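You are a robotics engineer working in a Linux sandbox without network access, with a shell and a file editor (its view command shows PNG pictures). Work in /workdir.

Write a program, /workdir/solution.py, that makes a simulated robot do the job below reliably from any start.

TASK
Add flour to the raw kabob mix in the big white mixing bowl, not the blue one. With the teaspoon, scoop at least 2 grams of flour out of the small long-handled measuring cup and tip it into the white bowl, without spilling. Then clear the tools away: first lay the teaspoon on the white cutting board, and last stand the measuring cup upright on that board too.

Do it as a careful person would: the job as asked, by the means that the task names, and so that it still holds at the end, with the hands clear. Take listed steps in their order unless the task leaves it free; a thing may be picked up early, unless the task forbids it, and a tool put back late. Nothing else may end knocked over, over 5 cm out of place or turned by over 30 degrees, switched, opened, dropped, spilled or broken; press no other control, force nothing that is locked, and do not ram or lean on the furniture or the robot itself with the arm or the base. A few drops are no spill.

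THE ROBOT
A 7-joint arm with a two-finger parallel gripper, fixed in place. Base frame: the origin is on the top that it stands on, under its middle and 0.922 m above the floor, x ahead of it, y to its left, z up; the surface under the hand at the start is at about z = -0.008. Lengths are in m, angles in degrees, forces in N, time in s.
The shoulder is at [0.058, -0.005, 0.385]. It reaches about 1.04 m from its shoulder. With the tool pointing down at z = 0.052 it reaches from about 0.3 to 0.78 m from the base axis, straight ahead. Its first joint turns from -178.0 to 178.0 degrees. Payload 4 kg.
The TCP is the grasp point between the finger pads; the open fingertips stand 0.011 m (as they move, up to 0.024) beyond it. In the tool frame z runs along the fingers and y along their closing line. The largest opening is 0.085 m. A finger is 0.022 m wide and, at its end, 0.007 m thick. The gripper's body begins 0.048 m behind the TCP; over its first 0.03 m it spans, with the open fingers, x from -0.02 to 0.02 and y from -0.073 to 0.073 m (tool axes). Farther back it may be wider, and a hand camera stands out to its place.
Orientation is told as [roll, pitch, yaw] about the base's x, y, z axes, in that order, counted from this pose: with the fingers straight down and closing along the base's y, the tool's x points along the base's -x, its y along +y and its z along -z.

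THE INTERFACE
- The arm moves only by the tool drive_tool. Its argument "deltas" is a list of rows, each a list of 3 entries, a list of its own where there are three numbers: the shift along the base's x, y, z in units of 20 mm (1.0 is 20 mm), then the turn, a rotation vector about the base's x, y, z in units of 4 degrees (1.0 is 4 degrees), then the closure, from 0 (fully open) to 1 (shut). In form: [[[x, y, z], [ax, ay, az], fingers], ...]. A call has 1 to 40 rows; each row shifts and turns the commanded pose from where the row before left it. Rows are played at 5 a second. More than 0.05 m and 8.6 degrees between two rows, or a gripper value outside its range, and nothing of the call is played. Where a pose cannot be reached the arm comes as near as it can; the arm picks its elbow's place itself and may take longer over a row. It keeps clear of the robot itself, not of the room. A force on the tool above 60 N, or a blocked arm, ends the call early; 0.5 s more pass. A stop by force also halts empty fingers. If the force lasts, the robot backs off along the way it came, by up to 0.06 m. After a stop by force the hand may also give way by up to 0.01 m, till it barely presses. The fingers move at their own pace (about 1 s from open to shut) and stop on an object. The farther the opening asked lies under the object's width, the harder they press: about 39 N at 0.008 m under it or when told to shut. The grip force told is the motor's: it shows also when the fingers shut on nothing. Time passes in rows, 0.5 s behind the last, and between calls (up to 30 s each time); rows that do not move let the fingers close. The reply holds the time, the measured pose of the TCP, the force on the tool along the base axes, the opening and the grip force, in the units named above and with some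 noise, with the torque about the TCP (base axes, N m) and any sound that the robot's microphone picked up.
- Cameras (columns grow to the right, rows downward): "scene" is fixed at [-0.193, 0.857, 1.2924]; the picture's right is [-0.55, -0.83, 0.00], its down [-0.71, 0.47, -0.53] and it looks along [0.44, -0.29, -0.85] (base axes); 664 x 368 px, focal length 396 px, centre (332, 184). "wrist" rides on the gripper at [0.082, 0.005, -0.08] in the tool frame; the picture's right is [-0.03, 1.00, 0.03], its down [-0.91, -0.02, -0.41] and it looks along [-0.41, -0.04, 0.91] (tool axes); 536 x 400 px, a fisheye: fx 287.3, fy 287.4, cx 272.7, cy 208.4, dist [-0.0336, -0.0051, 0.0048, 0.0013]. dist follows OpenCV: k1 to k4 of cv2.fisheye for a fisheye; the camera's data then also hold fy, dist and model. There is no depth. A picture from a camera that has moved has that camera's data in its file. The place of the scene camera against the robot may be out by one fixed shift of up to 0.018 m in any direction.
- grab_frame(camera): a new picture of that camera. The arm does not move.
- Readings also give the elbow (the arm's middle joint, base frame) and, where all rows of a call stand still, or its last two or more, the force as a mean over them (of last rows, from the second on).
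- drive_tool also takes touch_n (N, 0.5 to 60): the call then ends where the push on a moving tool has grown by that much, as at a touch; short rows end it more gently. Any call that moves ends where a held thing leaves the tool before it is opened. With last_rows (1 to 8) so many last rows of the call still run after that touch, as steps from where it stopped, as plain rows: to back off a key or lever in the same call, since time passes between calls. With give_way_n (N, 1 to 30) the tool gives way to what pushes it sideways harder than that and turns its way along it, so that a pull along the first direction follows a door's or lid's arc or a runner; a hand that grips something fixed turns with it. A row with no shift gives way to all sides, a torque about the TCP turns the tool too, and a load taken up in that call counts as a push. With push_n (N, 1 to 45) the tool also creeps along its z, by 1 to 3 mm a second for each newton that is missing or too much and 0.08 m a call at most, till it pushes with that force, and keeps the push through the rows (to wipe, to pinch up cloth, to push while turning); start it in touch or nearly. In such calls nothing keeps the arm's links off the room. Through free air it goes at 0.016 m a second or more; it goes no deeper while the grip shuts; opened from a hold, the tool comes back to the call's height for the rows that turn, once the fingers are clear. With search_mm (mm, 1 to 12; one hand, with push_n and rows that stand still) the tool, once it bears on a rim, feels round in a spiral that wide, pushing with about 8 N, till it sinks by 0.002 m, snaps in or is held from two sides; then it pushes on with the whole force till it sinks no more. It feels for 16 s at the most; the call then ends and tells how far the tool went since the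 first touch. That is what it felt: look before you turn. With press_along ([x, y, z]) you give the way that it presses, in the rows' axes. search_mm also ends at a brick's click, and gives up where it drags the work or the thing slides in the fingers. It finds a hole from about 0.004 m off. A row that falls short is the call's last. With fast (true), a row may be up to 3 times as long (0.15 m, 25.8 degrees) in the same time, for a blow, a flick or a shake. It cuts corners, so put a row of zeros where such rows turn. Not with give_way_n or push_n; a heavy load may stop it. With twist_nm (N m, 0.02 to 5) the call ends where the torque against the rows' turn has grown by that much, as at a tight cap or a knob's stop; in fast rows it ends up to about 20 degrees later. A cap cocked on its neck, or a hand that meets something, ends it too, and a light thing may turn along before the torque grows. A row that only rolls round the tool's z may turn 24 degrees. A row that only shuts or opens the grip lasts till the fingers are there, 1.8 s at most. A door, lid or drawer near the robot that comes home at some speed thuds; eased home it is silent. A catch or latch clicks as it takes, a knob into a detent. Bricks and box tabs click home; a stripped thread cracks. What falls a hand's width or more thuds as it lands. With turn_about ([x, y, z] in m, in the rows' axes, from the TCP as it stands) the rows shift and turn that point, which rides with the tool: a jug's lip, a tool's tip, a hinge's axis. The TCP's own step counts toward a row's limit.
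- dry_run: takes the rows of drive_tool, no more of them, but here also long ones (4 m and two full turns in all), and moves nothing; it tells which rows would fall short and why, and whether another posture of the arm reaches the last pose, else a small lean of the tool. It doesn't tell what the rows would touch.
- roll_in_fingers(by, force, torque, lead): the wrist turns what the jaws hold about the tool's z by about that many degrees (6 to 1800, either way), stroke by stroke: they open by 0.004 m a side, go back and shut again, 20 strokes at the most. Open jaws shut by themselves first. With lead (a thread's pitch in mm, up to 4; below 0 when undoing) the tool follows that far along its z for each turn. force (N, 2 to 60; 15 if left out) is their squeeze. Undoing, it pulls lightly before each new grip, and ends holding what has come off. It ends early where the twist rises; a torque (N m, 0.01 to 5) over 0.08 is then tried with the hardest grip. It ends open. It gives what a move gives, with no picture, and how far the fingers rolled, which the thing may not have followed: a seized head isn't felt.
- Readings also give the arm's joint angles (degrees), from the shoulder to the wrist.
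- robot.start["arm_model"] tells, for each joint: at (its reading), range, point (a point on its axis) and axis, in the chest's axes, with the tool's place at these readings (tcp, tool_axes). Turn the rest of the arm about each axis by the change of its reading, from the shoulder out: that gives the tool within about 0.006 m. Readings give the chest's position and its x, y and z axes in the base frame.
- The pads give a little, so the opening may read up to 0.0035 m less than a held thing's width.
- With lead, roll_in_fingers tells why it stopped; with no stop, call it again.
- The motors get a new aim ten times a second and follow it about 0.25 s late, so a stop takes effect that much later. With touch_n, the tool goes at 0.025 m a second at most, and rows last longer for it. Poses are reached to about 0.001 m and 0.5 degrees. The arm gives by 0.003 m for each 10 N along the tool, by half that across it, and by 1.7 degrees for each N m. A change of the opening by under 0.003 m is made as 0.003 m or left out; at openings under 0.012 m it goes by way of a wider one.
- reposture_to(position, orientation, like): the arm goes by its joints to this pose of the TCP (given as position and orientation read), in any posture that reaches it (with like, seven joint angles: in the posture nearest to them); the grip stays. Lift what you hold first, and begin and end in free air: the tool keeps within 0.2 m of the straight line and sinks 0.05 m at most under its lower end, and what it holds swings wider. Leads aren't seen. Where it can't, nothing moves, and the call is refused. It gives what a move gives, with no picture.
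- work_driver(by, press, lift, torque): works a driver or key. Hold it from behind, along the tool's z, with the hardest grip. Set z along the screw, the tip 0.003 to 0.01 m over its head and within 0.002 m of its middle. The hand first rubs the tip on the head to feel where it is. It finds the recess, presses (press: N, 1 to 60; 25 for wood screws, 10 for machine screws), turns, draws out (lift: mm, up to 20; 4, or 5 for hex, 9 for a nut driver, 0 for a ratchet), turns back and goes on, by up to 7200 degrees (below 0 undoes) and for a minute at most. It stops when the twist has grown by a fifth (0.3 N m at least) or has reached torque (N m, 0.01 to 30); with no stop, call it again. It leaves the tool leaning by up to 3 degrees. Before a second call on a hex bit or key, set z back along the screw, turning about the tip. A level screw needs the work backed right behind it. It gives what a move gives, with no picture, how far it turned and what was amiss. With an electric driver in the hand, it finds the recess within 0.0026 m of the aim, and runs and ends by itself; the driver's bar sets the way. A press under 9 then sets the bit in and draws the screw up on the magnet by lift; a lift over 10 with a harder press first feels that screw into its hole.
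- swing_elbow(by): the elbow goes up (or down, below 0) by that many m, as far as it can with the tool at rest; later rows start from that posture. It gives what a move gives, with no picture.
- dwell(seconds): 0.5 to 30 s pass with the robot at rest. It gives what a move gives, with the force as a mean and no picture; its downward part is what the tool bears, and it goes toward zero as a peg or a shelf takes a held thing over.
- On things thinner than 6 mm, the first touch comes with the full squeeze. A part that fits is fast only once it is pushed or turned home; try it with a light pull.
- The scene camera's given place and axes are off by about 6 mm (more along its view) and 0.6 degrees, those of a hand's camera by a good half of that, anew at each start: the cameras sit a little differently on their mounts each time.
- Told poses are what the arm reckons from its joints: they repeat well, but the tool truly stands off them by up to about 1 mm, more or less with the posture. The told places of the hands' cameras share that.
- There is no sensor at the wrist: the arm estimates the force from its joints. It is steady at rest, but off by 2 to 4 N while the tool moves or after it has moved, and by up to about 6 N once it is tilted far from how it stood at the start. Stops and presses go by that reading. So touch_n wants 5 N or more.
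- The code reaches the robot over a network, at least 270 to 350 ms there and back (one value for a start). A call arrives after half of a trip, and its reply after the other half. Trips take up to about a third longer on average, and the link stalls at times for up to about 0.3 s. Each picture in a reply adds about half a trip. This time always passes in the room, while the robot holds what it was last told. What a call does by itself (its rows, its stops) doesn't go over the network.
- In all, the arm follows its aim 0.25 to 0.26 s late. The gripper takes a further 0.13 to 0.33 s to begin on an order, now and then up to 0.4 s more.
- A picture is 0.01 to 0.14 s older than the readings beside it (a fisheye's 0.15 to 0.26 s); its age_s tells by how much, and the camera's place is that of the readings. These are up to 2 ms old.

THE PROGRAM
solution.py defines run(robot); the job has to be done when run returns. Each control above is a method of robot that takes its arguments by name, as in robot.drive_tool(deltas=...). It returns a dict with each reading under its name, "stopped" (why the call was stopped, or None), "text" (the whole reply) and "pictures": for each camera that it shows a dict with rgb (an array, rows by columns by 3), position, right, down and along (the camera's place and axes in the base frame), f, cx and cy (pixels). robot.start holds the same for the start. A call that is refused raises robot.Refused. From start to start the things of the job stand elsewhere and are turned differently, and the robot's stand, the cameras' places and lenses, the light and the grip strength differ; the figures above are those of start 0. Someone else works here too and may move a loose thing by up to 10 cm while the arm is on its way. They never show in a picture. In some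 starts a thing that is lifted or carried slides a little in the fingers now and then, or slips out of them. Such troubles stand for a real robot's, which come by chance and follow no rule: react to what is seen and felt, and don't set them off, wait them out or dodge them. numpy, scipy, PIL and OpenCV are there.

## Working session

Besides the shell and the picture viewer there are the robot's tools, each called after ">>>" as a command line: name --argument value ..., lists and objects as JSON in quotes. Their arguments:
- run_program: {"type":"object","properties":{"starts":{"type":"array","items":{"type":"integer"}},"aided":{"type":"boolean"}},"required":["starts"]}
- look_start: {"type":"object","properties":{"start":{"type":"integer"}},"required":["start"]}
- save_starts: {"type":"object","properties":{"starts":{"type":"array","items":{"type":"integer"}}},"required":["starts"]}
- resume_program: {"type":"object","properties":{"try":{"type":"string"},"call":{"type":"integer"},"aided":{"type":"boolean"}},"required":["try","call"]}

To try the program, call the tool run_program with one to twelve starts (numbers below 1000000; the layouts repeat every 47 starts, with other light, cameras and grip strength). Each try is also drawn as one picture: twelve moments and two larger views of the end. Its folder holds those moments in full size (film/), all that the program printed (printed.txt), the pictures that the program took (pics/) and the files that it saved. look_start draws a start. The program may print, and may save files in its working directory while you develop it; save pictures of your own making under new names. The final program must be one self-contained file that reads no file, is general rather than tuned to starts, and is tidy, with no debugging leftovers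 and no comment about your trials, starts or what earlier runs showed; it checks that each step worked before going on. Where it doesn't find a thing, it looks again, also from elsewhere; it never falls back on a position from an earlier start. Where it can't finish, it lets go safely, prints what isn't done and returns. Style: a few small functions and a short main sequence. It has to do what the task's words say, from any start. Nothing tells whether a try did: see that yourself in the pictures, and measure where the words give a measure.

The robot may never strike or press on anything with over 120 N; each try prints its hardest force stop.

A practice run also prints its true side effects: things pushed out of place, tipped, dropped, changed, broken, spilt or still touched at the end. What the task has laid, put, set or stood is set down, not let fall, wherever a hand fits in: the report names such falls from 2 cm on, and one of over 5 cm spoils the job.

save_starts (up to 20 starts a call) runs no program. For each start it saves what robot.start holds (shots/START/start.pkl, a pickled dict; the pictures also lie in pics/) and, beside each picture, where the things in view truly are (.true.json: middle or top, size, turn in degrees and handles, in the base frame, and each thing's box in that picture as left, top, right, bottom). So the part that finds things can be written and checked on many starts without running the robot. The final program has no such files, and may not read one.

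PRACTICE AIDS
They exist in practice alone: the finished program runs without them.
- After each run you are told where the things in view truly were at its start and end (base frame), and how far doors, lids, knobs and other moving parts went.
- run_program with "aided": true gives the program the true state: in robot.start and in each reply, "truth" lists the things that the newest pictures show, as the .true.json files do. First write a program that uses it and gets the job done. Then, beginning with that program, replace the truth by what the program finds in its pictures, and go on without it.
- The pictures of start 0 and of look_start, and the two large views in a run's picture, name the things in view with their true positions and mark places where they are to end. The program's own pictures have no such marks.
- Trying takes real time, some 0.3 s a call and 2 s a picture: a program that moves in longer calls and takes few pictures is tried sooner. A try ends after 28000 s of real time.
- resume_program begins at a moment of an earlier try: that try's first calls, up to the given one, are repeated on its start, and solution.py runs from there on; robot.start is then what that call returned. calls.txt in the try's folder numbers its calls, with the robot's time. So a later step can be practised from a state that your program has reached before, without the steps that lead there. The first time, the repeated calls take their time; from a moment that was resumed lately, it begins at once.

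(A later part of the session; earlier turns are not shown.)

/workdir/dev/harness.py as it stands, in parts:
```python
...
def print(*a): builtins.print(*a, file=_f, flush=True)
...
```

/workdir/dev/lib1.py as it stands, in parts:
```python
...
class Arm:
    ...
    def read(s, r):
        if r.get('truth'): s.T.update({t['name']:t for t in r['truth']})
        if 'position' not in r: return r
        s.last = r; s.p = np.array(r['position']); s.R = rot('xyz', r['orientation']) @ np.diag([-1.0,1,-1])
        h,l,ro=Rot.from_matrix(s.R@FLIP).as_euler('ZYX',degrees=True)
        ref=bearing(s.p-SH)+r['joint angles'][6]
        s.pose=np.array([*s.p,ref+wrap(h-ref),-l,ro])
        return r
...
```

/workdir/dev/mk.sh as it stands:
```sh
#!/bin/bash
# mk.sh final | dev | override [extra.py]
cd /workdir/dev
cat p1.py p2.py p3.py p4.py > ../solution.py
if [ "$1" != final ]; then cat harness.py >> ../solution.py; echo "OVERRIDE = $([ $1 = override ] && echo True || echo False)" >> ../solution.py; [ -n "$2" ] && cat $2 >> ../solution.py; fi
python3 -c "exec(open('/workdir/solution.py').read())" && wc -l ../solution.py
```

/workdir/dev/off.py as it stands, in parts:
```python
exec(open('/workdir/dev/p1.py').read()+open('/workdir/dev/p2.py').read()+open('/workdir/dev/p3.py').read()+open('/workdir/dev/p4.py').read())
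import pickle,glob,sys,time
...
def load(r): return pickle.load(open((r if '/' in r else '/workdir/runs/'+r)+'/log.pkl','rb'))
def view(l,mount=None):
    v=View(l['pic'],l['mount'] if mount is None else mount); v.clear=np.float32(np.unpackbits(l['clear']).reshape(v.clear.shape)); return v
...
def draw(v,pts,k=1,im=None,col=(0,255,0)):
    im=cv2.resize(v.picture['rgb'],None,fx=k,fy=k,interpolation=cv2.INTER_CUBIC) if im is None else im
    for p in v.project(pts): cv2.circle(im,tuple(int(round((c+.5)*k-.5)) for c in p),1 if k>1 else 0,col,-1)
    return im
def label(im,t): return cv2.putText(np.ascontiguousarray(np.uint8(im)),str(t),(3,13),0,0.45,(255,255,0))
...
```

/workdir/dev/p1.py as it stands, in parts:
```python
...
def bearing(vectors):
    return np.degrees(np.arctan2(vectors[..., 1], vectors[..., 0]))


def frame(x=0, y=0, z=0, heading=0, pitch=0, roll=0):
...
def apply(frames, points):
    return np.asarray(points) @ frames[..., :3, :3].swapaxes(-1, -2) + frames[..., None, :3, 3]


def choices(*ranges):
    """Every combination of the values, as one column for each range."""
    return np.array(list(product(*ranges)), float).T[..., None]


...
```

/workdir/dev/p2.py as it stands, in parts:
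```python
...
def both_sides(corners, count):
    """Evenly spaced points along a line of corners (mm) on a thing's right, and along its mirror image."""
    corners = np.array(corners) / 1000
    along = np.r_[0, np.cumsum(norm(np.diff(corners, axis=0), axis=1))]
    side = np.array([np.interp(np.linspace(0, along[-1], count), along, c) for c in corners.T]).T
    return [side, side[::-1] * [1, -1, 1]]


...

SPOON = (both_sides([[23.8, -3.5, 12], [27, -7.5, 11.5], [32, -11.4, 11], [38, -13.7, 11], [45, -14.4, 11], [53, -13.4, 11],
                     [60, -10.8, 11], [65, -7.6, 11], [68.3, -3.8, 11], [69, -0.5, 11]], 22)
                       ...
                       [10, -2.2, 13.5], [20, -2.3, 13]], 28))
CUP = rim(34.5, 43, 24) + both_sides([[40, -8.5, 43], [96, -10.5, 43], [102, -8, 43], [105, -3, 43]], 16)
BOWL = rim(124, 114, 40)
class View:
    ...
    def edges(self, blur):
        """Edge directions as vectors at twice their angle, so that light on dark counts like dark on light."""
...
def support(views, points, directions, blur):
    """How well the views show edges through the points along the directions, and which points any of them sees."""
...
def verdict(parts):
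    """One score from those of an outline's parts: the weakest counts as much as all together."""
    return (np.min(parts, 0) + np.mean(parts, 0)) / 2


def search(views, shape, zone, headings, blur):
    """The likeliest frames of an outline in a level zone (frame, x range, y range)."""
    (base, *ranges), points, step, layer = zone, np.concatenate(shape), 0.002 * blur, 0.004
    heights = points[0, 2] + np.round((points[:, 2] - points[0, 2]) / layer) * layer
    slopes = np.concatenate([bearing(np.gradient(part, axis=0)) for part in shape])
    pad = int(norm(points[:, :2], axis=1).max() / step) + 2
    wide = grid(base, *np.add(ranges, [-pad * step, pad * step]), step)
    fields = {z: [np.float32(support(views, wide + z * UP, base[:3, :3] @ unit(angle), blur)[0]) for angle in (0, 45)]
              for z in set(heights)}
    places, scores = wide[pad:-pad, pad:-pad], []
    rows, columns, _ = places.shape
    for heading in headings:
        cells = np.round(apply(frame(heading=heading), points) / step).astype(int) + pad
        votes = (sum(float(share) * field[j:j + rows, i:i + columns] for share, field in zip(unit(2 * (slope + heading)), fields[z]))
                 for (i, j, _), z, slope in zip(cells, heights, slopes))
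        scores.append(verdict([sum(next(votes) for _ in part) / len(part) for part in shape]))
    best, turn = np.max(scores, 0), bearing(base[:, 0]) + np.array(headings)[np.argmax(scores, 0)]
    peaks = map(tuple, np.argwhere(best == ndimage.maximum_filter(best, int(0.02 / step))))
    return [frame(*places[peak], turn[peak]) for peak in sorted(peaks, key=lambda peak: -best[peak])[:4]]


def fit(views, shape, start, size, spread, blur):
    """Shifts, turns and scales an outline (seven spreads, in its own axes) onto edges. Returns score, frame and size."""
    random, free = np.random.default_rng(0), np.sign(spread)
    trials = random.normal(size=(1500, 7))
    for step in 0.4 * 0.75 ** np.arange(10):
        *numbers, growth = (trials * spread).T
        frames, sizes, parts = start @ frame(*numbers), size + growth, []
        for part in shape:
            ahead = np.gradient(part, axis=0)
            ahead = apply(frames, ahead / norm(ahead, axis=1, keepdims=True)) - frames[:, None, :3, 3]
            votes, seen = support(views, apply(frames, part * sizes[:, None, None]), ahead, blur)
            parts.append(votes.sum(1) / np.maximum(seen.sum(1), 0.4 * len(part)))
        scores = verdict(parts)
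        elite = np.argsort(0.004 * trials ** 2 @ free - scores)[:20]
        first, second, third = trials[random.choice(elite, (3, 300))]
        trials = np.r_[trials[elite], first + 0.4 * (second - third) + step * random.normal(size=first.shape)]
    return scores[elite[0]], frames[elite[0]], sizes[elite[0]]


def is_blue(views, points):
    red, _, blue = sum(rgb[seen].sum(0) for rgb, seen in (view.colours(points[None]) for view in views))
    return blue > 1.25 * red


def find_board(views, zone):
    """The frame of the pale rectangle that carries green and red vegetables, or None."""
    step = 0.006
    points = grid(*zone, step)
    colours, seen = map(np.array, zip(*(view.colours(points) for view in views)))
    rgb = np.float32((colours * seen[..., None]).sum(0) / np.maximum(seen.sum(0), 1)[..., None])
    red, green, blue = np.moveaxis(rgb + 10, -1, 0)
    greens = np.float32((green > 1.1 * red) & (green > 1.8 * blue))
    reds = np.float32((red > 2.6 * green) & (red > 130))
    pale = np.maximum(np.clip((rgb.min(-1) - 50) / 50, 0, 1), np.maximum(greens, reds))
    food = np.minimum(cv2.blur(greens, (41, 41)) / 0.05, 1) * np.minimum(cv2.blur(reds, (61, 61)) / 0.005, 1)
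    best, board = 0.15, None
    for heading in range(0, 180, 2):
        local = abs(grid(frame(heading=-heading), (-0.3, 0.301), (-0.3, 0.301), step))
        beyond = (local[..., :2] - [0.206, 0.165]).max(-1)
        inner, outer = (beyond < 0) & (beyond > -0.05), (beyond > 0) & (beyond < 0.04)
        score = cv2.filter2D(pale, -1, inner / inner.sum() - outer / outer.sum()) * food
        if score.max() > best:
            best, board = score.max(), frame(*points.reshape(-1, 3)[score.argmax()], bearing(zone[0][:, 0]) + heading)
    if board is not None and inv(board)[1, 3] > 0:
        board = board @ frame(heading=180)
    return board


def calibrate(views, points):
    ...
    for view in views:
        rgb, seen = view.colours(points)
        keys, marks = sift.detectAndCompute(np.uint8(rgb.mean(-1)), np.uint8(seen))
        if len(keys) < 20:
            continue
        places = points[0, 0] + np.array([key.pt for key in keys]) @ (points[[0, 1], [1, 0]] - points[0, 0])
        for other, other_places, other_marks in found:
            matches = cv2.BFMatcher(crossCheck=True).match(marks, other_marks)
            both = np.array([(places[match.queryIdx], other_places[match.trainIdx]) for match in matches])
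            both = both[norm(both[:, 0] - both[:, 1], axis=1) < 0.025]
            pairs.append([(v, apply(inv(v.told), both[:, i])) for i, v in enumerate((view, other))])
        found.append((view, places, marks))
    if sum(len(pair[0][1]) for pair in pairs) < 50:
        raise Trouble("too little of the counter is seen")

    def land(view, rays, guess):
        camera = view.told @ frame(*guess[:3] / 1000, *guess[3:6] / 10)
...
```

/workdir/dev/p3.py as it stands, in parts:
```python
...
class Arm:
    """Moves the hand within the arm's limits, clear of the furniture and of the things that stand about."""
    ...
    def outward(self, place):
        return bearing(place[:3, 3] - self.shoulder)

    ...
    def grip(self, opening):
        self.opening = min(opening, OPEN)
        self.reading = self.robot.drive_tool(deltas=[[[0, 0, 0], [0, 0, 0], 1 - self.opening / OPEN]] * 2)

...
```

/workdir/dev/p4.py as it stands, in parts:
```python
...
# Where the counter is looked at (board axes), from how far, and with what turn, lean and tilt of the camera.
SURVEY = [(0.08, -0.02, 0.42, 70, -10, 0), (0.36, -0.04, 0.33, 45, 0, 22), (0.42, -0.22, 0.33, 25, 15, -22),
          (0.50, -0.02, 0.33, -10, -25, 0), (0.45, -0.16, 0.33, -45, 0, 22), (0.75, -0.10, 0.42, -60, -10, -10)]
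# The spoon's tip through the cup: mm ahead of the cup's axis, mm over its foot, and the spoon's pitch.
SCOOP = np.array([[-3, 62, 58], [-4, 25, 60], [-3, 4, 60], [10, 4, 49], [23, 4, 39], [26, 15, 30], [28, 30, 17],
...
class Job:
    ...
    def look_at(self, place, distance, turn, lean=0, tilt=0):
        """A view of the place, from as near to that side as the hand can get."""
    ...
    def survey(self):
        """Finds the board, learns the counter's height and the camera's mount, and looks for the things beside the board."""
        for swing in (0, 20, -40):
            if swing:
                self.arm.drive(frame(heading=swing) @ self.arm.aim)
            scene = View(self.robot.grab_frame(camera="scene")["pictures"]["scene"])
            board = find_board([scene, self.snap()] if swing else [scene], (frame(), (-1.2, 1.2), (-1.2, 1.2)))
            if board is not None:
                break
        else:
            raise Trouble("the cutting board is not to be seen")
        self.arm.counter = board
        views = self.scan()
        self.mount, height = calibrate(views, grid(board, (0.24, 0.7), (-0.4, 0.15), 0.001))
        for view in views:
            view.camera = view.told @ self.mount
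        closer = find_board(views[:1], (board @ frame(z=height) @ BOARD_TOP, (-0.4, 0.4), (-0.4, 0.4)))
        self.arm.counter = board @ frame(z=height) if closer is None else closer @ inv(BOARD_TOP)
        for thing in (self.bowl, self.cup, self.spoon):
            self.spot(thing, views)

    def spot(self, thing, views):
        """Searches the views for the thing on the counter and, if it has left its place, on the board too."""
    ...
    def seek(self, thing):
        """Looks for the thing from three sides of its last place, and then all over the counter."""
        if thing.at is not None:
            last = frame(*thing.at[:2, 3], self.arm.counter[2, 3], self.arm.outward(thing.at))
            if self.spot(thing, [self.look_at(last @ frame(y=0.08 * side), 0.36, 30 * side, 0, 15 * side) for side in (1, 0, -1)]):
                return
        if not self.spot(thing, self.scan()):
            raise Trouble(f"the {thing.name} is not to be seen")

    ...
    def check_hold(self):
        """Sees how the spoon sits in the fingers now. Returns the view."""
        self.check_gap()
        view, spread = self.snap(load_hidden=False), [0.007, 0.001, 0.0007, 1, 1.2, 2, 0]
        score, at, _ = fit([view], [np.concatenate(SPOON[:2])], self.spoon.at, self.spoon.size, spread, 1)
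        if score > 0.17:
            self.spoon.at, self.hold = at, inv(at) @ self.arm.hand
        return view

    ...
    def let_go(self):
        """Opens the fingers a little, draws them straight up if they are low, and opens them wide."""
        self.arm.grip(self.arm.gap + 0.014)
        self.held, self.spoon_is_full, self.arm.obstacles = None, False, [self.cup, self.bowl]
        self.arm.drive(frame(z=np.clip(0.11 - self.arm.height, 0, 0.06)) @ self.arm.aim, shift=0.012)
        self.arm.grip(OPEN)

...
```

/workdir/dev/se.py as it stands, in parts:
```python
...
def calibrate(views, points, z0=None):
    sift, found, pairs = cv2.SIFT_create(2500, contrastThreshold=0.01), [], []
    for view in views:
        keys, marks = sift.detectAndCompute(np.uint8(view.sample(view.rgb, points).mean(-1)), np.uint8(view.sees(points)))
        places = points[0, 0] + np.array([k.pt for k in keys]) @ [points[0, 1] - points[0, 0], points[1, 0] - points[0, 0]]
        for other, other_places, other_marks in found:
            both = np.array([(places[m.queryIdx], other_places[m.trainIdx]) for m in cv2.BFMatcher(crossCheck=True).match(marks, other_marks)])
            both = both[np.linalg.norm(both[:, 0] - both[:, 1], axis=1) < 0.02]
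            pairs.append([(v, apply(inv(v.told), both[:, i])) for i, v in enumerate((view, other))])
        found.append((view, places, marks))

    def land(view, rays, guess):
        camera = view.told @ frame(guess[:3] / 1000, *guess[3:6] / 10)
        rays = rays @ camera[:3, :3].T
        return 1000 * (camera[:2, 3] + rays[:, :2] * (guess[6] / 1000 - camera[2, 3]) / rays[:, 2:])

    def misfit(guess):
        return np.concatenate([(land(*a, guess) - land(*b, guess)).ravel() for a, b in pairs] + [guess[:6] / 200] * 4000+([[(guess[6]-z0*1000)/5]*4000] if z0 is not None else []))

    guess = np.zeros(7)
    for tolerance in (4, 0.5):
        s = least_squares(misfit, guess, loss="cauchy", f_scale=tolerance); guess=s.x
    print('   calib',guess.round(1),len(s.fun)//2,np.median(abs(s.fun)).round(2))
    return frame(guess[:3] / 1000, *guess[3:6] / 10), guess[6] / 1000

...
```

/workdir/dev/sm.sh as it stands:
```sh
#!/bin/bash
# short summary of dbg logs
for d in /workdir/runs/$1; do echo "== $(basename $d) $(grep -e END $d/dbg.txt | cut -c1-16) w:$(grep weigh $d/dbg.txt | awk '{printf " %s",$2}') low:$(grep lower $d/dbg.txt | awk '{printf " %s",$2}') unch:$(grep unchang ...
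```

```bash
cd /workdir && dev/sm.sh '018*' | cut -c1-210 | awk '/^==/{n=0} n++<16'
```

```text
== 018_start15 END 261.0 5.5643 w: 3.12 2.45 low: 3.1 2.4 7.4 unch: 0.99 0.94 z: -0.0107 {}
== 018_start3 END 248.0 3.8207 w: 2.22 1.6 low: -0.3 0.4 0.5 unch: 0.99 0.93 z: -0.0086 {}
== 018_start4 END 113.0 0.0 w: low: unch: z: -0.0073 {}
   #5 survey/scan/look_at     spot white bowl False [0.07 0.06 0.01] None 0
   #5 survey/scan/look_at     spot measuring cup False [0.11 0.1  0.01] None 0
   #5 survey/scan/look_at     spot teaspoon False [0.13 0.13 0.05] None 0
   #25 get_ready/see_board/look_at Trouble: the hand has no room
   #25 get_ready/see_board/look_at Trouble: the hand has no room
   #25 get_ready/see_board/look_at Trouble: the hand has no room
   #25 get_ready/see_board/look_at Trouble: the hand has no room
   #25 get_ready/see_board/look_at Trouble: the hand has no room
   #25 get_ready/see_board/look_at Trouble: the hand has no room
   #25 get_ready/see_board/look_at Trouble: the hand has no room
   #25 get_ready/see_board/look_at Trouble: the hand has no room
   #25 get_ready/see_board/look_at Trouble: the hand has no room
   #25 get_ready/see_board/look_at Trouble: the hand has no room
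   #25 get_ready/see_board/look_at Not done: adding the flour, laying the teaspoon on the board, standing the cup on the board
== 018_start48 END 114.2 0.0 w: low: unch: z: -0.0112 {}
   #5 survey/scan/look_at     spot white bowl False [0.07 0.05 0.03] None 0
   #5 survey/scan/look_at     spot measuring cup False [0.1  0.09 0.05] None 0
   #5 survey/scan/look_at     spot teaspoon False [0.16 0.15 0.1 ] None 0
   #25 get_ready/see_board/look_at Trouble: the hand has no room
   #25 get_ready/see_board/look_at Trouble: the hand has no room
   #25 get_ready/see_board/look_at Trouble: the hand has no room
   #25 get_ready/see_board/look_at Trouble: the hand has no room
   #25 get_ready/see_board/look_at Trouble: the hand has no room
   #25 get_ready/see_board/look_at Trouble: the hand has no room
   #25 get_ready/see_board/look_at Trouble: the hand has no room
   #25 get_ready/see_board/look_at Trouble: the hand has no room
   #25 get_ready/see_board/look_at Trouble: the hand has no room
   #25 get_ready/see_board/look_at Trouble: the hand has no room
   #25 get_ready/see_board/look_at Not done: adding the flour, laying the teaspoon on the board, standing the cup on the board
== 018_start5 END 345.1 0.0 w: low: unch: z: -0.0097 {}
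   #5 survey/scan/look_at     spot white bowl False [0.04 0.02 0.01] None 0
   #5 survey/scan/look_at     spot measuring cup False [0.15 0.14 0.12] None 0
   #5 survey/scan/look_at     spot teaspoon False [0.16 0.16 0.09] None 0
   #17 seek/scan/look_at     spot measuring cup False [0.13 0.11 0.11] None 0
   #17 seek/scan/look_at Trouble: the measuring cup is not to be seen
   #23 seek/scan/look_at     spot measuring cup False [0.14 0.12 0.12] None 0
   #23 seek/scan/look_at Trouble: the measuring cup is not to be seen
   #29 seek/scan/look_at     spot measuring cup False [0.14 0.12 0.12] None 0
   #29 seek/scan/look_at Trouble: the measuring cup is not to be seen
   #35 seek/scan/look_at     spot measuring cup False [0.14 0.12 0.11] None 0
   #35 seek/scan/look_at Trouble: the measuring cup is not to be seen
   #41 seek/scan/look_at     spot measuring cup False [0.15 0.12 0.11] None 0
   #41 seek/scan/look_at Trouble: the measuring cup is not to be seen
   #47 seek/scan/look_at     spot measuring cup False [0.14 0.11 0.09] None 0
   #47 seek/scan/look_at Trouble: the measuring cup is not to be seen
== 018_start60 END 387.4 4.3122 w: 1.59 2.72 low: 0.7 0.7 0.1 0.7 8.4 0.1 unch: 0.99 0.94 z: -0.0024 {}
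   #5 survey/scan/look_at     spot teaspoon False [0.2  0.16 0.16] None 0
   #15 take_spoon/lift/insist     STOPPED drive_tool stopped in row 4: the held thing left the tool; the commanded pose is now the measured one [20.2, 29.6, -27.9, 135.3, -58.9, -12.5, 66.8]
   #15 take_spoon/lift/insist Trouble: stopped in row 4: the held thing left the tool; the commanded pose is now the measured one
== 018_start8 END 475.7 4.6291 w: 0.92 3.71 low: 1.0 0.7 0.6 0.8 0.8 -0.7 -0.2 1.0 0.4 0.3 unch: 0.99 0.96 z: -0.0089 {}
   #9 take_spoon/lift/insist     STOPPED drive_tool stopped in row 5: the held thing left the tool; the commanded pose is now the measured one [54.8, 46.2, 0.4, 84.9, 6.6, 25.4, -13.2]
   #9 take_spoon/lift/insist Trouble: stopped in row 5: the held thing left the tool; the commanded pose is now the measured one
   #19 add_flour/scoop/check_hold Trouble: the spoon has slid in the fingers
   #24 add_flour/scoop/insist     STOPPED drive_tool stopped in row 17: the held thing left the tool; the commanded pose is now the measured one [41.5, 62.5, 3.2, 67.8, -23.4, 54.0, -69.9]
   #24 add_flour/scoop/insist Trouble: stopped in row 17: the held thing left the tool; the commanded pose is now the measured one
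   #30 add_flour/turn_spoon/put_down     check teaspoon False [0.1] (array([ 0.36, -0.09]), 0.999) 6
== 018_start9 END 244.2 4.3170 w: 2.49 1.83 low: 1.3 -0.2 0.4 unch: 0.98 0.88 z: -0.0018 {}
```

```bash
cd /workdir/dev && cat > t11.py <<'E'
from off import *
TR={'4':(.397,.737,-49),'48':(.288,.869,-39),'5':(.324,.714,-47),'60':(.313,.738,-47),'3':(.373,.733,-51),'8':(.263,.827,-40),'9':(.286,.789,-42),'15':(.231,.82,-40)}
ims=[]
for k,t in TR.items():
    L=load('018_start'+k); T=frame(t[0],t[1],0,t[2])
    out=[]
    for l in (L[0],L[6]):
        e=inv(T)@l['counter']; out.append(((e[:2,3]*1000).round(),round(float(bearing(e[:,0])))))
    print(k,out)
    if k in('4','48','5','9'):
        v=view(L[0]); R=np.array([[x,y,.011] for x in np.linspace(-.206,.206,30) for y in(-.165,.165)]+[[x,y,.011] for y in np.linspace(-.165,.165,30) for x in(-.206,.206)])
        im=draw(v,apply(L[0]['counter'],R),2); im=draw(v,apply(L[6]['counter'],R),2,im,(255,0,255)); ims.append(cv2.resize(im,None,fx=.7,fy=.7))
cv2.imwrite('m.png',np.vstack([np.hstack(ims[:2]),np.hstack(ims[2:])])[...,::-1])
E
python3 t11.py
```

```text
4 [(array([-10.,   8.]), 1), (array([58., -1.]), 97)]
48 [(array([ 2., 26.]), 1), (array([ 29., -43.]), 91)]
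5 [(array([-4.,  4.]), 1), (array([ 40., -29.]), 97)]
60 [(array([-19.,  24.]), 1), (array([ 8., -3.]), -1)]
3 [(array([-16.,  27.]), -1), (array([-2., -7.]), -1)]
8 [(array([ 4., -3.]), 0), (array([-0.,  5.]), -2)]
9 [(array([-50.,  32.]), -4), (array([34., -2.]), -2)]
15 [(array([ 6., 16.]), 0), (array([74., -6.]), -2)]
```

View /workdir/dev/m.png

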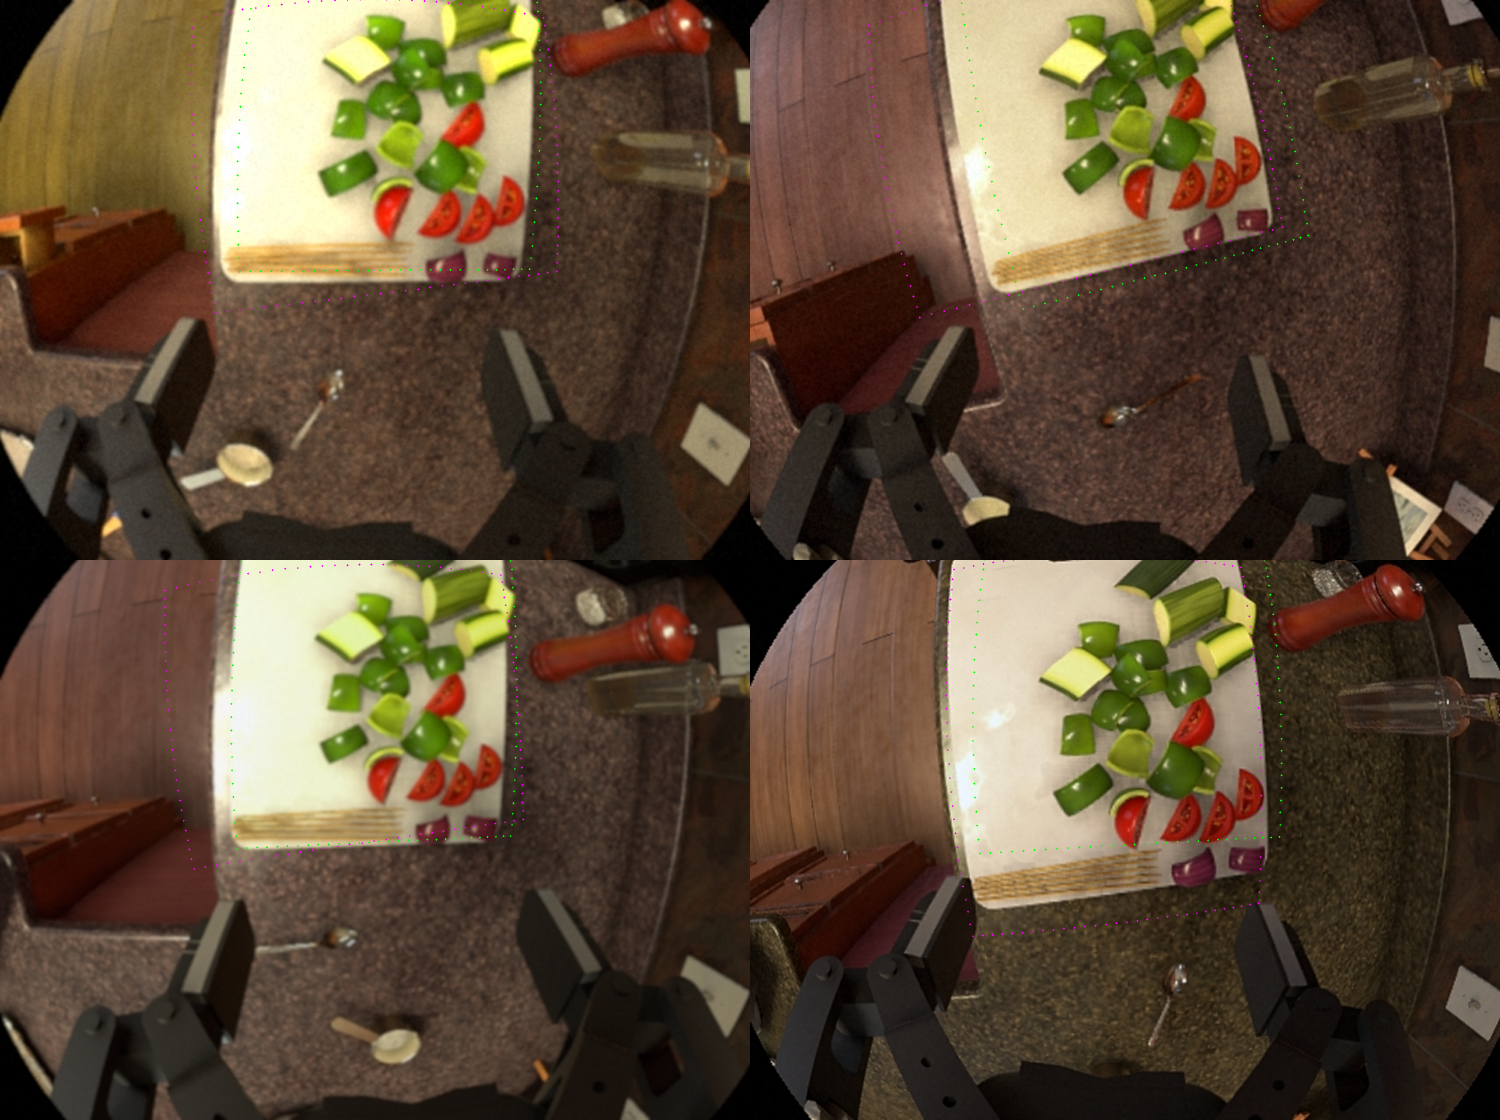

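```bash
cd /workdir && python3 - <<'E'
s=open('dev/p2.py').read()
s=s.replace('''def find_board(views, zone):
    """The frame of the pale rectangle that carries green and red vegetables, or None."""''','''def find_board(views, zone, headings):
    """The frame of the pale rectangle that carries green and red vegetables, or None."""''').replace("    for heading in range(0, 180, 2):\n        local","    for heading in headings:\n        local")
open('dev/p2.py','w').write(s)
s=open('dev/p4.py').read()
s=s.replace("(frame(), (-1.2, 1.2), (-1.2, 1.2)))","(frame(), (-1.2, 1.2), (-1.2, 1.2)), range(0, 180, 2))").replace("(-0.4, 0.4), (-0.4, 0.4)))","(-0.4, 0.4), (-0.4, 0.4)), range(-10, 11))")
s=s.replace("SURVEY = [(0.08, -0.02, 0.42, 70, -10, 0),","SURVEY = [(0.05, -0.03, 0.42, -15, -10, 0),")
open('dev/p4.py','w').write(s)
E
cut -c1-200 runs/018_start8/dbg.txt | sed -n '7,200p'
```

```text
    calib [ 2.   1.4 -6.4] -0.0089 {}
    spot white bowl True [0.33 0.11 0.09] (array([ 0.716, -0.234]), 1.009) 0
    spot measuring cup True [0.5  0.14 0.13] (array([ 0.44 , -0.149]), 1.004) 0
    spot teaspoon True [0.32 0.14 0.12] (array([ 0.343, -0.074]), 1.0) 0
    board {}
#6 get_ready/see_board/look_at 51.6 [82 60 -4 42  4 61 -2] 0.0853
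#7 get_ready/see_board/look_at 54.2 [ 75  52   0  56   4  61 -20] 0.0853
    best take_spoon room 18 [[14.0, 13.0, -20.0], [22.0, 8.0, -29.0]]
#8 take_spoon/reach_for/insist 59.3 [ 56  57   2  87   7  13 -14] 0.0853
    check teaspoon True [0.34] (array([ 0.344, -0.074]), 0.993) -4
    lower 1.0
#9 take_spoon/lift/insist 68.1 [ 56  64   3  85   7   8 -15] 0.0239
    check teaspoon True [0.33] (array([ 0.343, -0.073]), 0.999) 0
    best scoop room 24 [[-36.0, 67.0, -59.0], [29.0, 67.0, -125.0]]
    STOPPED drive_tool stopped in row 5: the held thing left the tool; the commanded pose is now the measured one [54.8, 46.2, 0.4, 84.9, 6.6, 25.4, -13.2]
Trouble: stopped in row 5: the held thing left the tool; the commanded pose is now the measured one
#10 get_ready/seek/look_at 85.6 [ 39  51  -2  63 -24  65  58] 0.0853
#11 get_ready/seek/look_at 90.1 [53 42  0 75  0 51  1] 0.0853
#12 get_ready/seek/look_at 94.5 [ 66  52   0  61  25  65 -58] 0.0853
    spot teaspoon True [0.35 0.26 0.24] (array([ 0.343, -0.097]), 1.001) 0
    best take_spoon room 15 [[21.0, 10.0, -29.0], [43.0, 5.0, -51.0]]
#13 take_spoon/reach_for/insist 104.3 [ 57  55   3  92   9   9 -18] 0.0853
    check teaspoon True [0.28] (array([ 0.343, -0.096]), 1.004) 4
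    lower 0.7
#14 take_spoon/lift/insist 113.4 [ 56  62   3  90  10   4 -18] 0.0235
    check teaspoon True [0.29] (array([ 0.345, -0.096]), 1.0) -4
    best scoop room 24 [[-36.0, 68.0, -60.0], [29.0, 68.0, -125.0]]
#15 add_flour/scoop/check_hold 127.0 [ 31  62  -2  64 -34  67 -60] 0.0067
    hold [0.34] [ 4.4  0.7 -0.3] [ 0.   6.6 -0.7] None None
#16 add_flour/scoop/insist 127.0 [ 31  62  -2  64 -34  67 -60] 0.0067
    check measuring cup True [0.59] (array([ 0.441, -0.148]), 1.004) 0
    best way_to_pour room 31 [[32.0, 68.0, -117.0], [41.0, 98.0, 40.0]]
#17 add_flour/pour/check_hold 149.8 [ 59  46  34 106   8  18 -67] 0.0063
    hold [0.43] [ 9.2 -0.  -0.6] [0.3 7.5 1.3] None None
    check white bowl True [0.37] (array([ 0.715, -0.233]), 1.009) 0
#18 attempt/add_flour/pour 163.0 [ 60  46  34 106   9  18 -68] 0.0063
    weigh 0.92
    best scoop room 20 [[-33.0, 72.0, -54.0], [36.0, 55.0, -124.0]]
#19 add_flour/scoop/check_hold 170.6 [ 32  65  -1  59 -32  72 -54] 0.0063
    hold [0.4] [12.1  0.5 -0.2] [0.6 6.7 1. ] None None
Trouble: the spoon has slid in the fingers
    best turn_spoon room 17 [[34.0, 46.0, -99.0], [46.0, 46.0, -114.0]]
    lower 0.6
#20 add_flour/turn_spoon/put_down 194.2 [ 66  64   5  68  28  44 -95] 0.0853
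    check teaspoon True [0.33] (array([ 0.353, -0.093]), 0.999) 4
    best take_spoon room 17 [[44.0, 48.0, -110.0], [47.0, 45.0, -115.0]]
#21 take_spoon/reach_for/insist 200.0 [  71   65    5   70   39   45 -107] 0.0853
    check teaspoon True [0.19] (array([ 0.353, -0.093]), 1.005) 5
    lower 0.8
#22 take_spoon/lift/insist 208.8 [  71   71    6   68   40   42 -111] 0.0239
    check teaspoon True [0.31] (array([ 0.353, -0.094]), 1.013) 5
    best scoop room 27 [[-29.0, 62.0, -65.0], [35.0, 74.0, -128.0]]
#23 add_flour/scoop/check_hold 221.9 [ 34  59  -2  67 -27  61 -65] 0.0071
    hold [0.46] [-0.5  0.5  2.3] [ 0.3 -1.2 -0.6] None None
#24 add_flour/scoop/insist 221.9 [ 34  59  -2  67 -27  61 -65] 0.0071
    check measuring cup True [0.56] (array([ 0.442, -0.149]), 1.004) 0
    STOPPED drive_tool stopped in row 17: the held thing left the tool; the commanded pose is now the measured one [41.5, 62.5, 3.2, 67.8, -23.4, 54.0, -69.9]
Trouble: stopped in row 17: the held thing left the tool; the commanded pose is now the measured one
#25 get_ready/seek/look_at 246.5 [ 33  42  -2  82 -26  56  65] 0.0853
#26 get_ready/seek/look_at 251.3 [48 33  0 92  0 42  0] 0.0853
#27 get_ready/seek/look_at 256.0 [ 64  43   2  80  27  57 -65] 0.0853
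    spot teaspoon True [0.24 0.18 0.17] (array([ 0.392, -0.146]), 1.0) 5
    best take_spoon room 17 [[31.0, 71.0, -126.0], [32.0, 68.0, -128.0]]
#28 take_spoon/reach_for/insist 265.9 [  67   71    3   55   29   69 -125] 0.0853
    check teaspoon True [0.28] (array([ 0.395, -0.145]), 1.009) -3
    lower 0.8
#29 take_spoon/lift/insist 274.7 [  66   78    4   50   28   68 -127] 0.0239
    check teaspoon True [0.31] (array([ 0.398, -0.141]), 0.999) 6
    best turn_spoon room 17 [[42.0, 52.0, -110.0], [46.0, 46.0, -114.0]]
    lower -0.7
#30 add_flour/turn_spoon/put_down 296.9 [  69   66    2   67   41   50 -110] 0.0853
    check teaspoon False [0.1] (array([ 0.36, -0.09]), 0.999) 6
#31 put_down/seek/look_at 308.5 [ 38  49  -2  68 -25  62  60] 0.0853
#32 put_down/seek/look_at 313.0 [52 40  1 79 -1 49  0] 0.0853
#33 put_down/seek/look_at 317.5 [ 65  50   1  66  25  63 -59] 0.0853
    spot teaspoon True [0.29 0.24 0.22] (array([ 0.341, -0.1  ]), 1.003) 6
    best take_spoon room 17 [[42.0, 52.0, -112.0], [44.0, 49.0, -116.0]]
#34 take_spoon/reach_for/insist 327.3 [  72   66    4   68   38   49 -110] 0.0853
    check teaspoon True [0.33] (array([ 0.337, -0.102]), 0.964) 6
    lower -0.2
#35 take_spoon/level_spoon/insist 337.3 [  72   65    5   69   37   48 -109] 0.0504
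    check teaspoon True [0.3] (array([ 0.342, -0.1  ]), 0.993) 4
    lower 1.0
#36 take_spoon/lift/insist 345.5 [  73   72    7   66   37   45 -112] 0.0244
    check teaspoon True [0.27] (array([ 0.343, -0.1  ]), 0.989) 3
    best scoop room 27 [[-29.0, 62.0, -65.0], [35.0, 74.0, -128.0]]
#37 add_flour/scoop/check_hold 358.8 [ 34  59  -3  67 -27  62 -66] 0.0071
    hold [0.46] [0.4 0.2 1.5] [-0.   0.5 -3.4] None None
#38 add_flour/scoop/insist 358.8 [ 34  59  -3  67 -27  62 -66] 0.0071
    check measuring cup True [0.58] (array([ 0.442, -0.149]), 1.004) 0
    best way_to_pour room 24 [[34.0, 79.0, -119.0], [-79.0, 40.0, -38.0]]
#39 add_flour/pour/check_hold 380.8 [ 65  57  38  87   8  43 -89] 0.0071
    hold [0.39] [ 0.7 -0.4  0.8] [ 0.5  3.5 -2.8] None None
    check white bowl True [0.46] (array([ 0.715, -0.234]), 1.009) 0
#40 attempt/add_flour/pour 392.4 [ 65  57  38  87   8  43 -89] 0.0067
    weigh 3.71
    best lay_spoon room 31 [[-29.0, 45.0, 69.0], [-31.0, 41.0, 72.0]]
#41 attempt/lay_spoon/put_down 404.7 [ 63  82 -55  46  43  46  36] 0.0067
    unchanged 0.99 11806
    lower 0.4
#42 attempt/lay_spoon/put_down 418.9 [ 63  81 -55  46  44  46  36] 0.0853
    check teaspoon True [0.51] (array([-0.096, -0.131]), 1.009) 9
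#43 get_ready/see_board/look_at 428.1 [83 60 -2 43  2 61 -1] 0.0853
#44 get_ready/see_board/look_at 430.5 [ 75  52   1  56   3  61 -19] 0.0853
    best plan_cup room 9 [[0.0, 45.0, -112.0], [-0.0, 72.0, 70.0]]
#45 stand_cup/reach_for/insist 440.1 [  45   61    2   69   -2   50 -110] 0.0853
    check measuring cup True [0.54] (array([ 0.442, -0.149]), 1.004) 0
#46 stand_cup/lift/insist 444.2 [  45   66    2   69   -3   45 -110] 0.0853
    check measuring cup True [0.35] (array([ 0.441, -0.149]), 1.004) 0
    best plan_cup room 23 [[-0.0, 68.0, 101.0], [-0.0, 68.0, 101.0]]
#47 attempt/stand_cup/put_down 460.5 [ 64  79 -44  34  44  76  88] 0.0689
    unchanged 0.96 10948
    lower 0.3
#48 attempt/stand_cup/put_down 473.6 [ 64  79 -43  34  43  76  88] 0.0832
    check measuring cup True [0.48] (array([ 0.1  , -0.121]), 1.004) 0
END 475.7 4.62911446775549
```

```bash
cd /workdir/dev && cat > sh.py <<'E'
from off import *
L=load(sys.argv[1]); ids=eval(sys.argv[2]); nc=int(sys.argv[3]) if len(sys.argv)>3 else 3
ims=[label(L[i]['pic']['rgb'].copy(),'%d %s'%(i,L[i]['tag'])) for i in ids]
while len(ims)%nc: ims.append(ims[0]*0)
cv2.imwrite('m.png',np.vstack([np.hstack(ims[i:i+nc]) for i in range(0,len(ims),nc)])[...,::-1])
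E
python3 sh.py 018_start8 '[17,24,26,29,30,39]'; grep -n "" ../runs/018_start8/calls.txt | sed -n '96,106p' | cut -c1-250
```

```text
96:96 222.8 s grab_frame
97:97 225.7 s drive_tool
98:98 229.9 s drive_tool
99:99 231.1 s drive_tool
100:100 233.2 s drive_tool
101:101 234.4 s drive_tool
102:102 236.8 s drive_tool
103:103 238.4 s drive_tool
104:104 246.5 s reposture_to
105:105 246.8 s grab_frame
106:106 251.3 s reposture_to
```

View /workdir/dev/m.png

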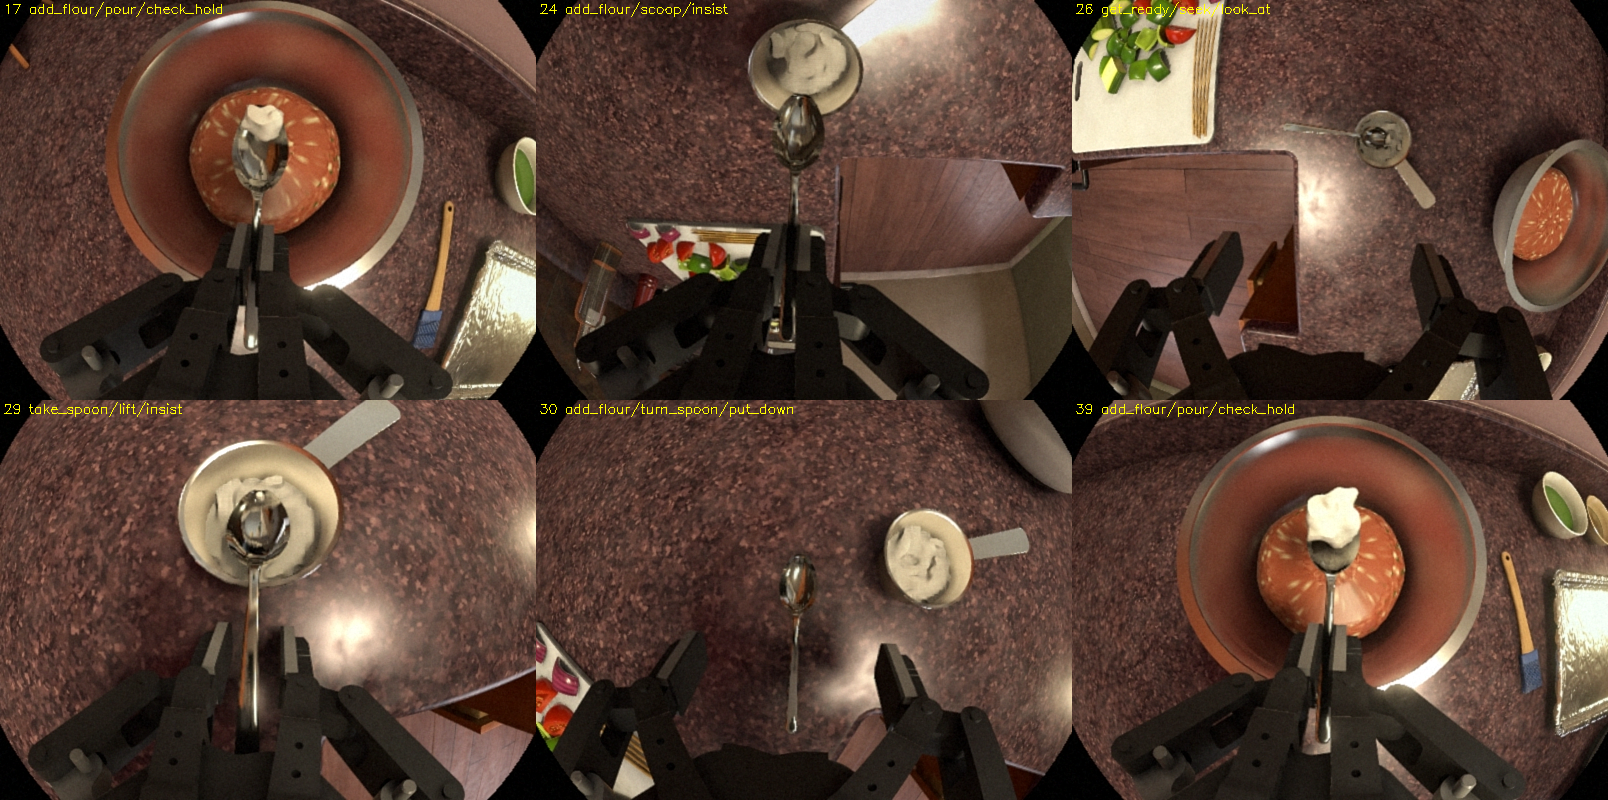

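```bash
cd /workdir/dev && cp p2.py p3.py p4.py old/ && python3 - <<'E'
s=open('p2.py').read()
a=s.index('def fit(views'); b=s.index('def is_blue')
s=s[:a]+'''def match(views, shape, frames, blur, sizes=1.0):
    """How well the views show the outline at each of the frames."""
    parts = []
    for part in shape:
        ahead = np.gradient(part, axis=0)
        ahead = apply(frames, ahead / norm(ahead, axis=1, keepdims=True)) - frames[:, None, :3, 3]
        votes, seen = support(views, apply(frames, part * sizes), ahead, blur)
        parts.append(votes.sum(1) / np.maximum(seen.sum(1), 0.4 * len(part)))
    return verdict(parts)


def fit(views, shape, start, size, spread, blur):
    """Shifts, turns and scales an outline (seven spreads, in its own axes) onto edges. Returns score, frame and size."""
    random, free = np.random.default_rng(0), np.sign(spread)
    trials = random.normal(size=(1500, 7))
    for step in 0.4 * 0.75 ** np.arange(10):
        *numbers, growth = (trials * spread).T
        frames, sizes = start @ frame(*numbers), size + growth
        scores = match(views, shape, frames, blur, sizes[:, None, None])
        elite = np.argsort(0.004 * trials ** 2 @ free - scores)[:20]
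        first, second, third = trials[random.choice(elite, (3, 300))]
        trials = np.r_[trials[elite], first + 0.4 * (second - third) + step * random.normal(size=first.shape)]
    return scores[elite[0]], frames[elite[0]], sizes[elite[0]]


def fit_on_rim(views, cup, size):
    """Fits the handle of a spoon that leans on the cup's rim, with its tip in the cup or its end on the counter."""
    heading, side, pitch = choices(range(0, 360, 3), np.arange(-0.027, 0.028, 0.003), (-28, -22, 22, 30, 38, 46))
    along = np.where(pitch > 0, 0.07, -0.07) - 0.032 / np.sin(np.radians(pitch))
    frames = (cup @ frame(heading=heading) @ frame(-np.sqrt(0.035 ** 2 - side ** 2), side, 0.043, 0, pitch) @ frame(-along, 0, -0.011))[:, 0]
    starts = frames[np.argsort(-match(views, HANDLE, frames, 1.5))[:8]]
    return max((fit(views, HANDLE, at, size, [0.008, 0.002, 0.003, 2, 4, 0, 0], 0.75) for at in starts), key=lambda result: result[0])


'''+s[b:]
s=s.replace("for match in matches])","for m in matches])").replace("places[match.queryIdx], other_places[match.trainIdx]","places[m.queryIdx], other_places[m.trainIdx]")
a=s.index('SPOON = ('); b=s.index('CUP = rim')
s=s[:a]+'''HEAD = both_sides([[23.8, -3.5, 12], [27, -7.5, 11.5], [32, -11.4, 11], [38, -13.7, 11], [45, -14.4, 11], [53, -13.4, 11],
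                   [60, -10.8, 11], [65, -7.6, 11], [68.3, -3.8, 11], [69, -0.5, 11]], 22)
HANDLE = both_sides([[-70, -1, 2], [-68.5, -3, 2], [-65, -4.4, 2], [-50, -4.5, 2], [-30, -3.9, 5.5], [-10, -2.9, 10],
                     [10, -2.2, 13.5], [20, -2.3, 13]], 28)
SPOON = HEAD + HANDLE
'''+s[b:]
open('p2.py','w').write(s)
s=open('p4.py').read()
s=s.replace("np.concatenate(SPOON[:2])","np.concatenate(HEAD)")
s=s.replace('''            if self.spot(thing, [self.look_at(last @ frame(y=0.08 * side), 0.36, 30 * side, 0, 15 * side) for side in (1, 0, -1)]):''','''            if self.spot(thing, [self.look_at(last @ frame(x, y), *how) for x, y, *how in SECOND_LOOK]):''')
s=s.replace('''# The spoon's tip through''','''# The same for a thing that has left its place, counted from there.
SECOND_LOOK = [(0, 0.07, 0.34, 30, 0, 15), (0, 0, 0.34, 0, -25, 0), (0, -0.07, 0.34, -30, 0, -15)]
# The spoon's tip through''')
open('p4.py','w').write(s)
E
cat > x_drop.py <<'E'
_KS = [12, 7, 17, 22, 27]
_d0 = Arm.drive
def _drive(a, *hands, **k):
    if k.get('turn') == 2.5 and _KS:
        n = _KS.pop(0); _d0(a, *hands[:n - 4], **k); a.grip(0.02); print('    DROP', n)
        j = _J[0]; j.held.at = a.hand @ inv(j.hold); j.let_go()
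        last = frame(*j.spoon.at[:2, 3], a.counter[2, 3], a.outward(j.spoon.at))
        [j.look_at(last @ frame(x, y), *how) for x, y, *how in SECOND_LOOK]
        print('    TRUTH', _T['teaspoon']); raise KeyError
    return _d0(a, *hands, **k)
Arm.drive = _drive
_r1 = run
def run(robot):
    n = int(abs(robot.start['position'][0]) * 1e4 + abs(robot.start['position'][1]) * 1e4) % 5; _KS[:] = _KS[n:] + _KS[:n]
    _r1(robot)
E
python3 - <<'E'
import pickle
print([(n,int(abs(s['position'][0])*1e4+abs(s['position'][1])*1e4)%5) for n in range(36) for s in [pickle.load(open(f'/workdir/shots/{n}/start.pkl','rb'))]])
E
./mk.sh dev x_drop.py
```

```text
[(0, 0), (1, 4), (2, 4), (3, 0), (4, 4), (5, 3), (6, 2), (7, 1), (8, 3), (9, 2), (10, 0), (11, 1), (12, 2), (13, 0), (14, 0), (15, 4), (16, 3), (17, 0), (18, 2), (19, 1), (20, 1), (21, 3), (22, 1), (23, 0), (24, 4), (25, 0), (26, 3), (27, 1), (28, 0), (29, 2), (30, 4), (31, 2), (32, 1), (33, 4), (34, 0), (35, 2)]
953 ../solution.py
```

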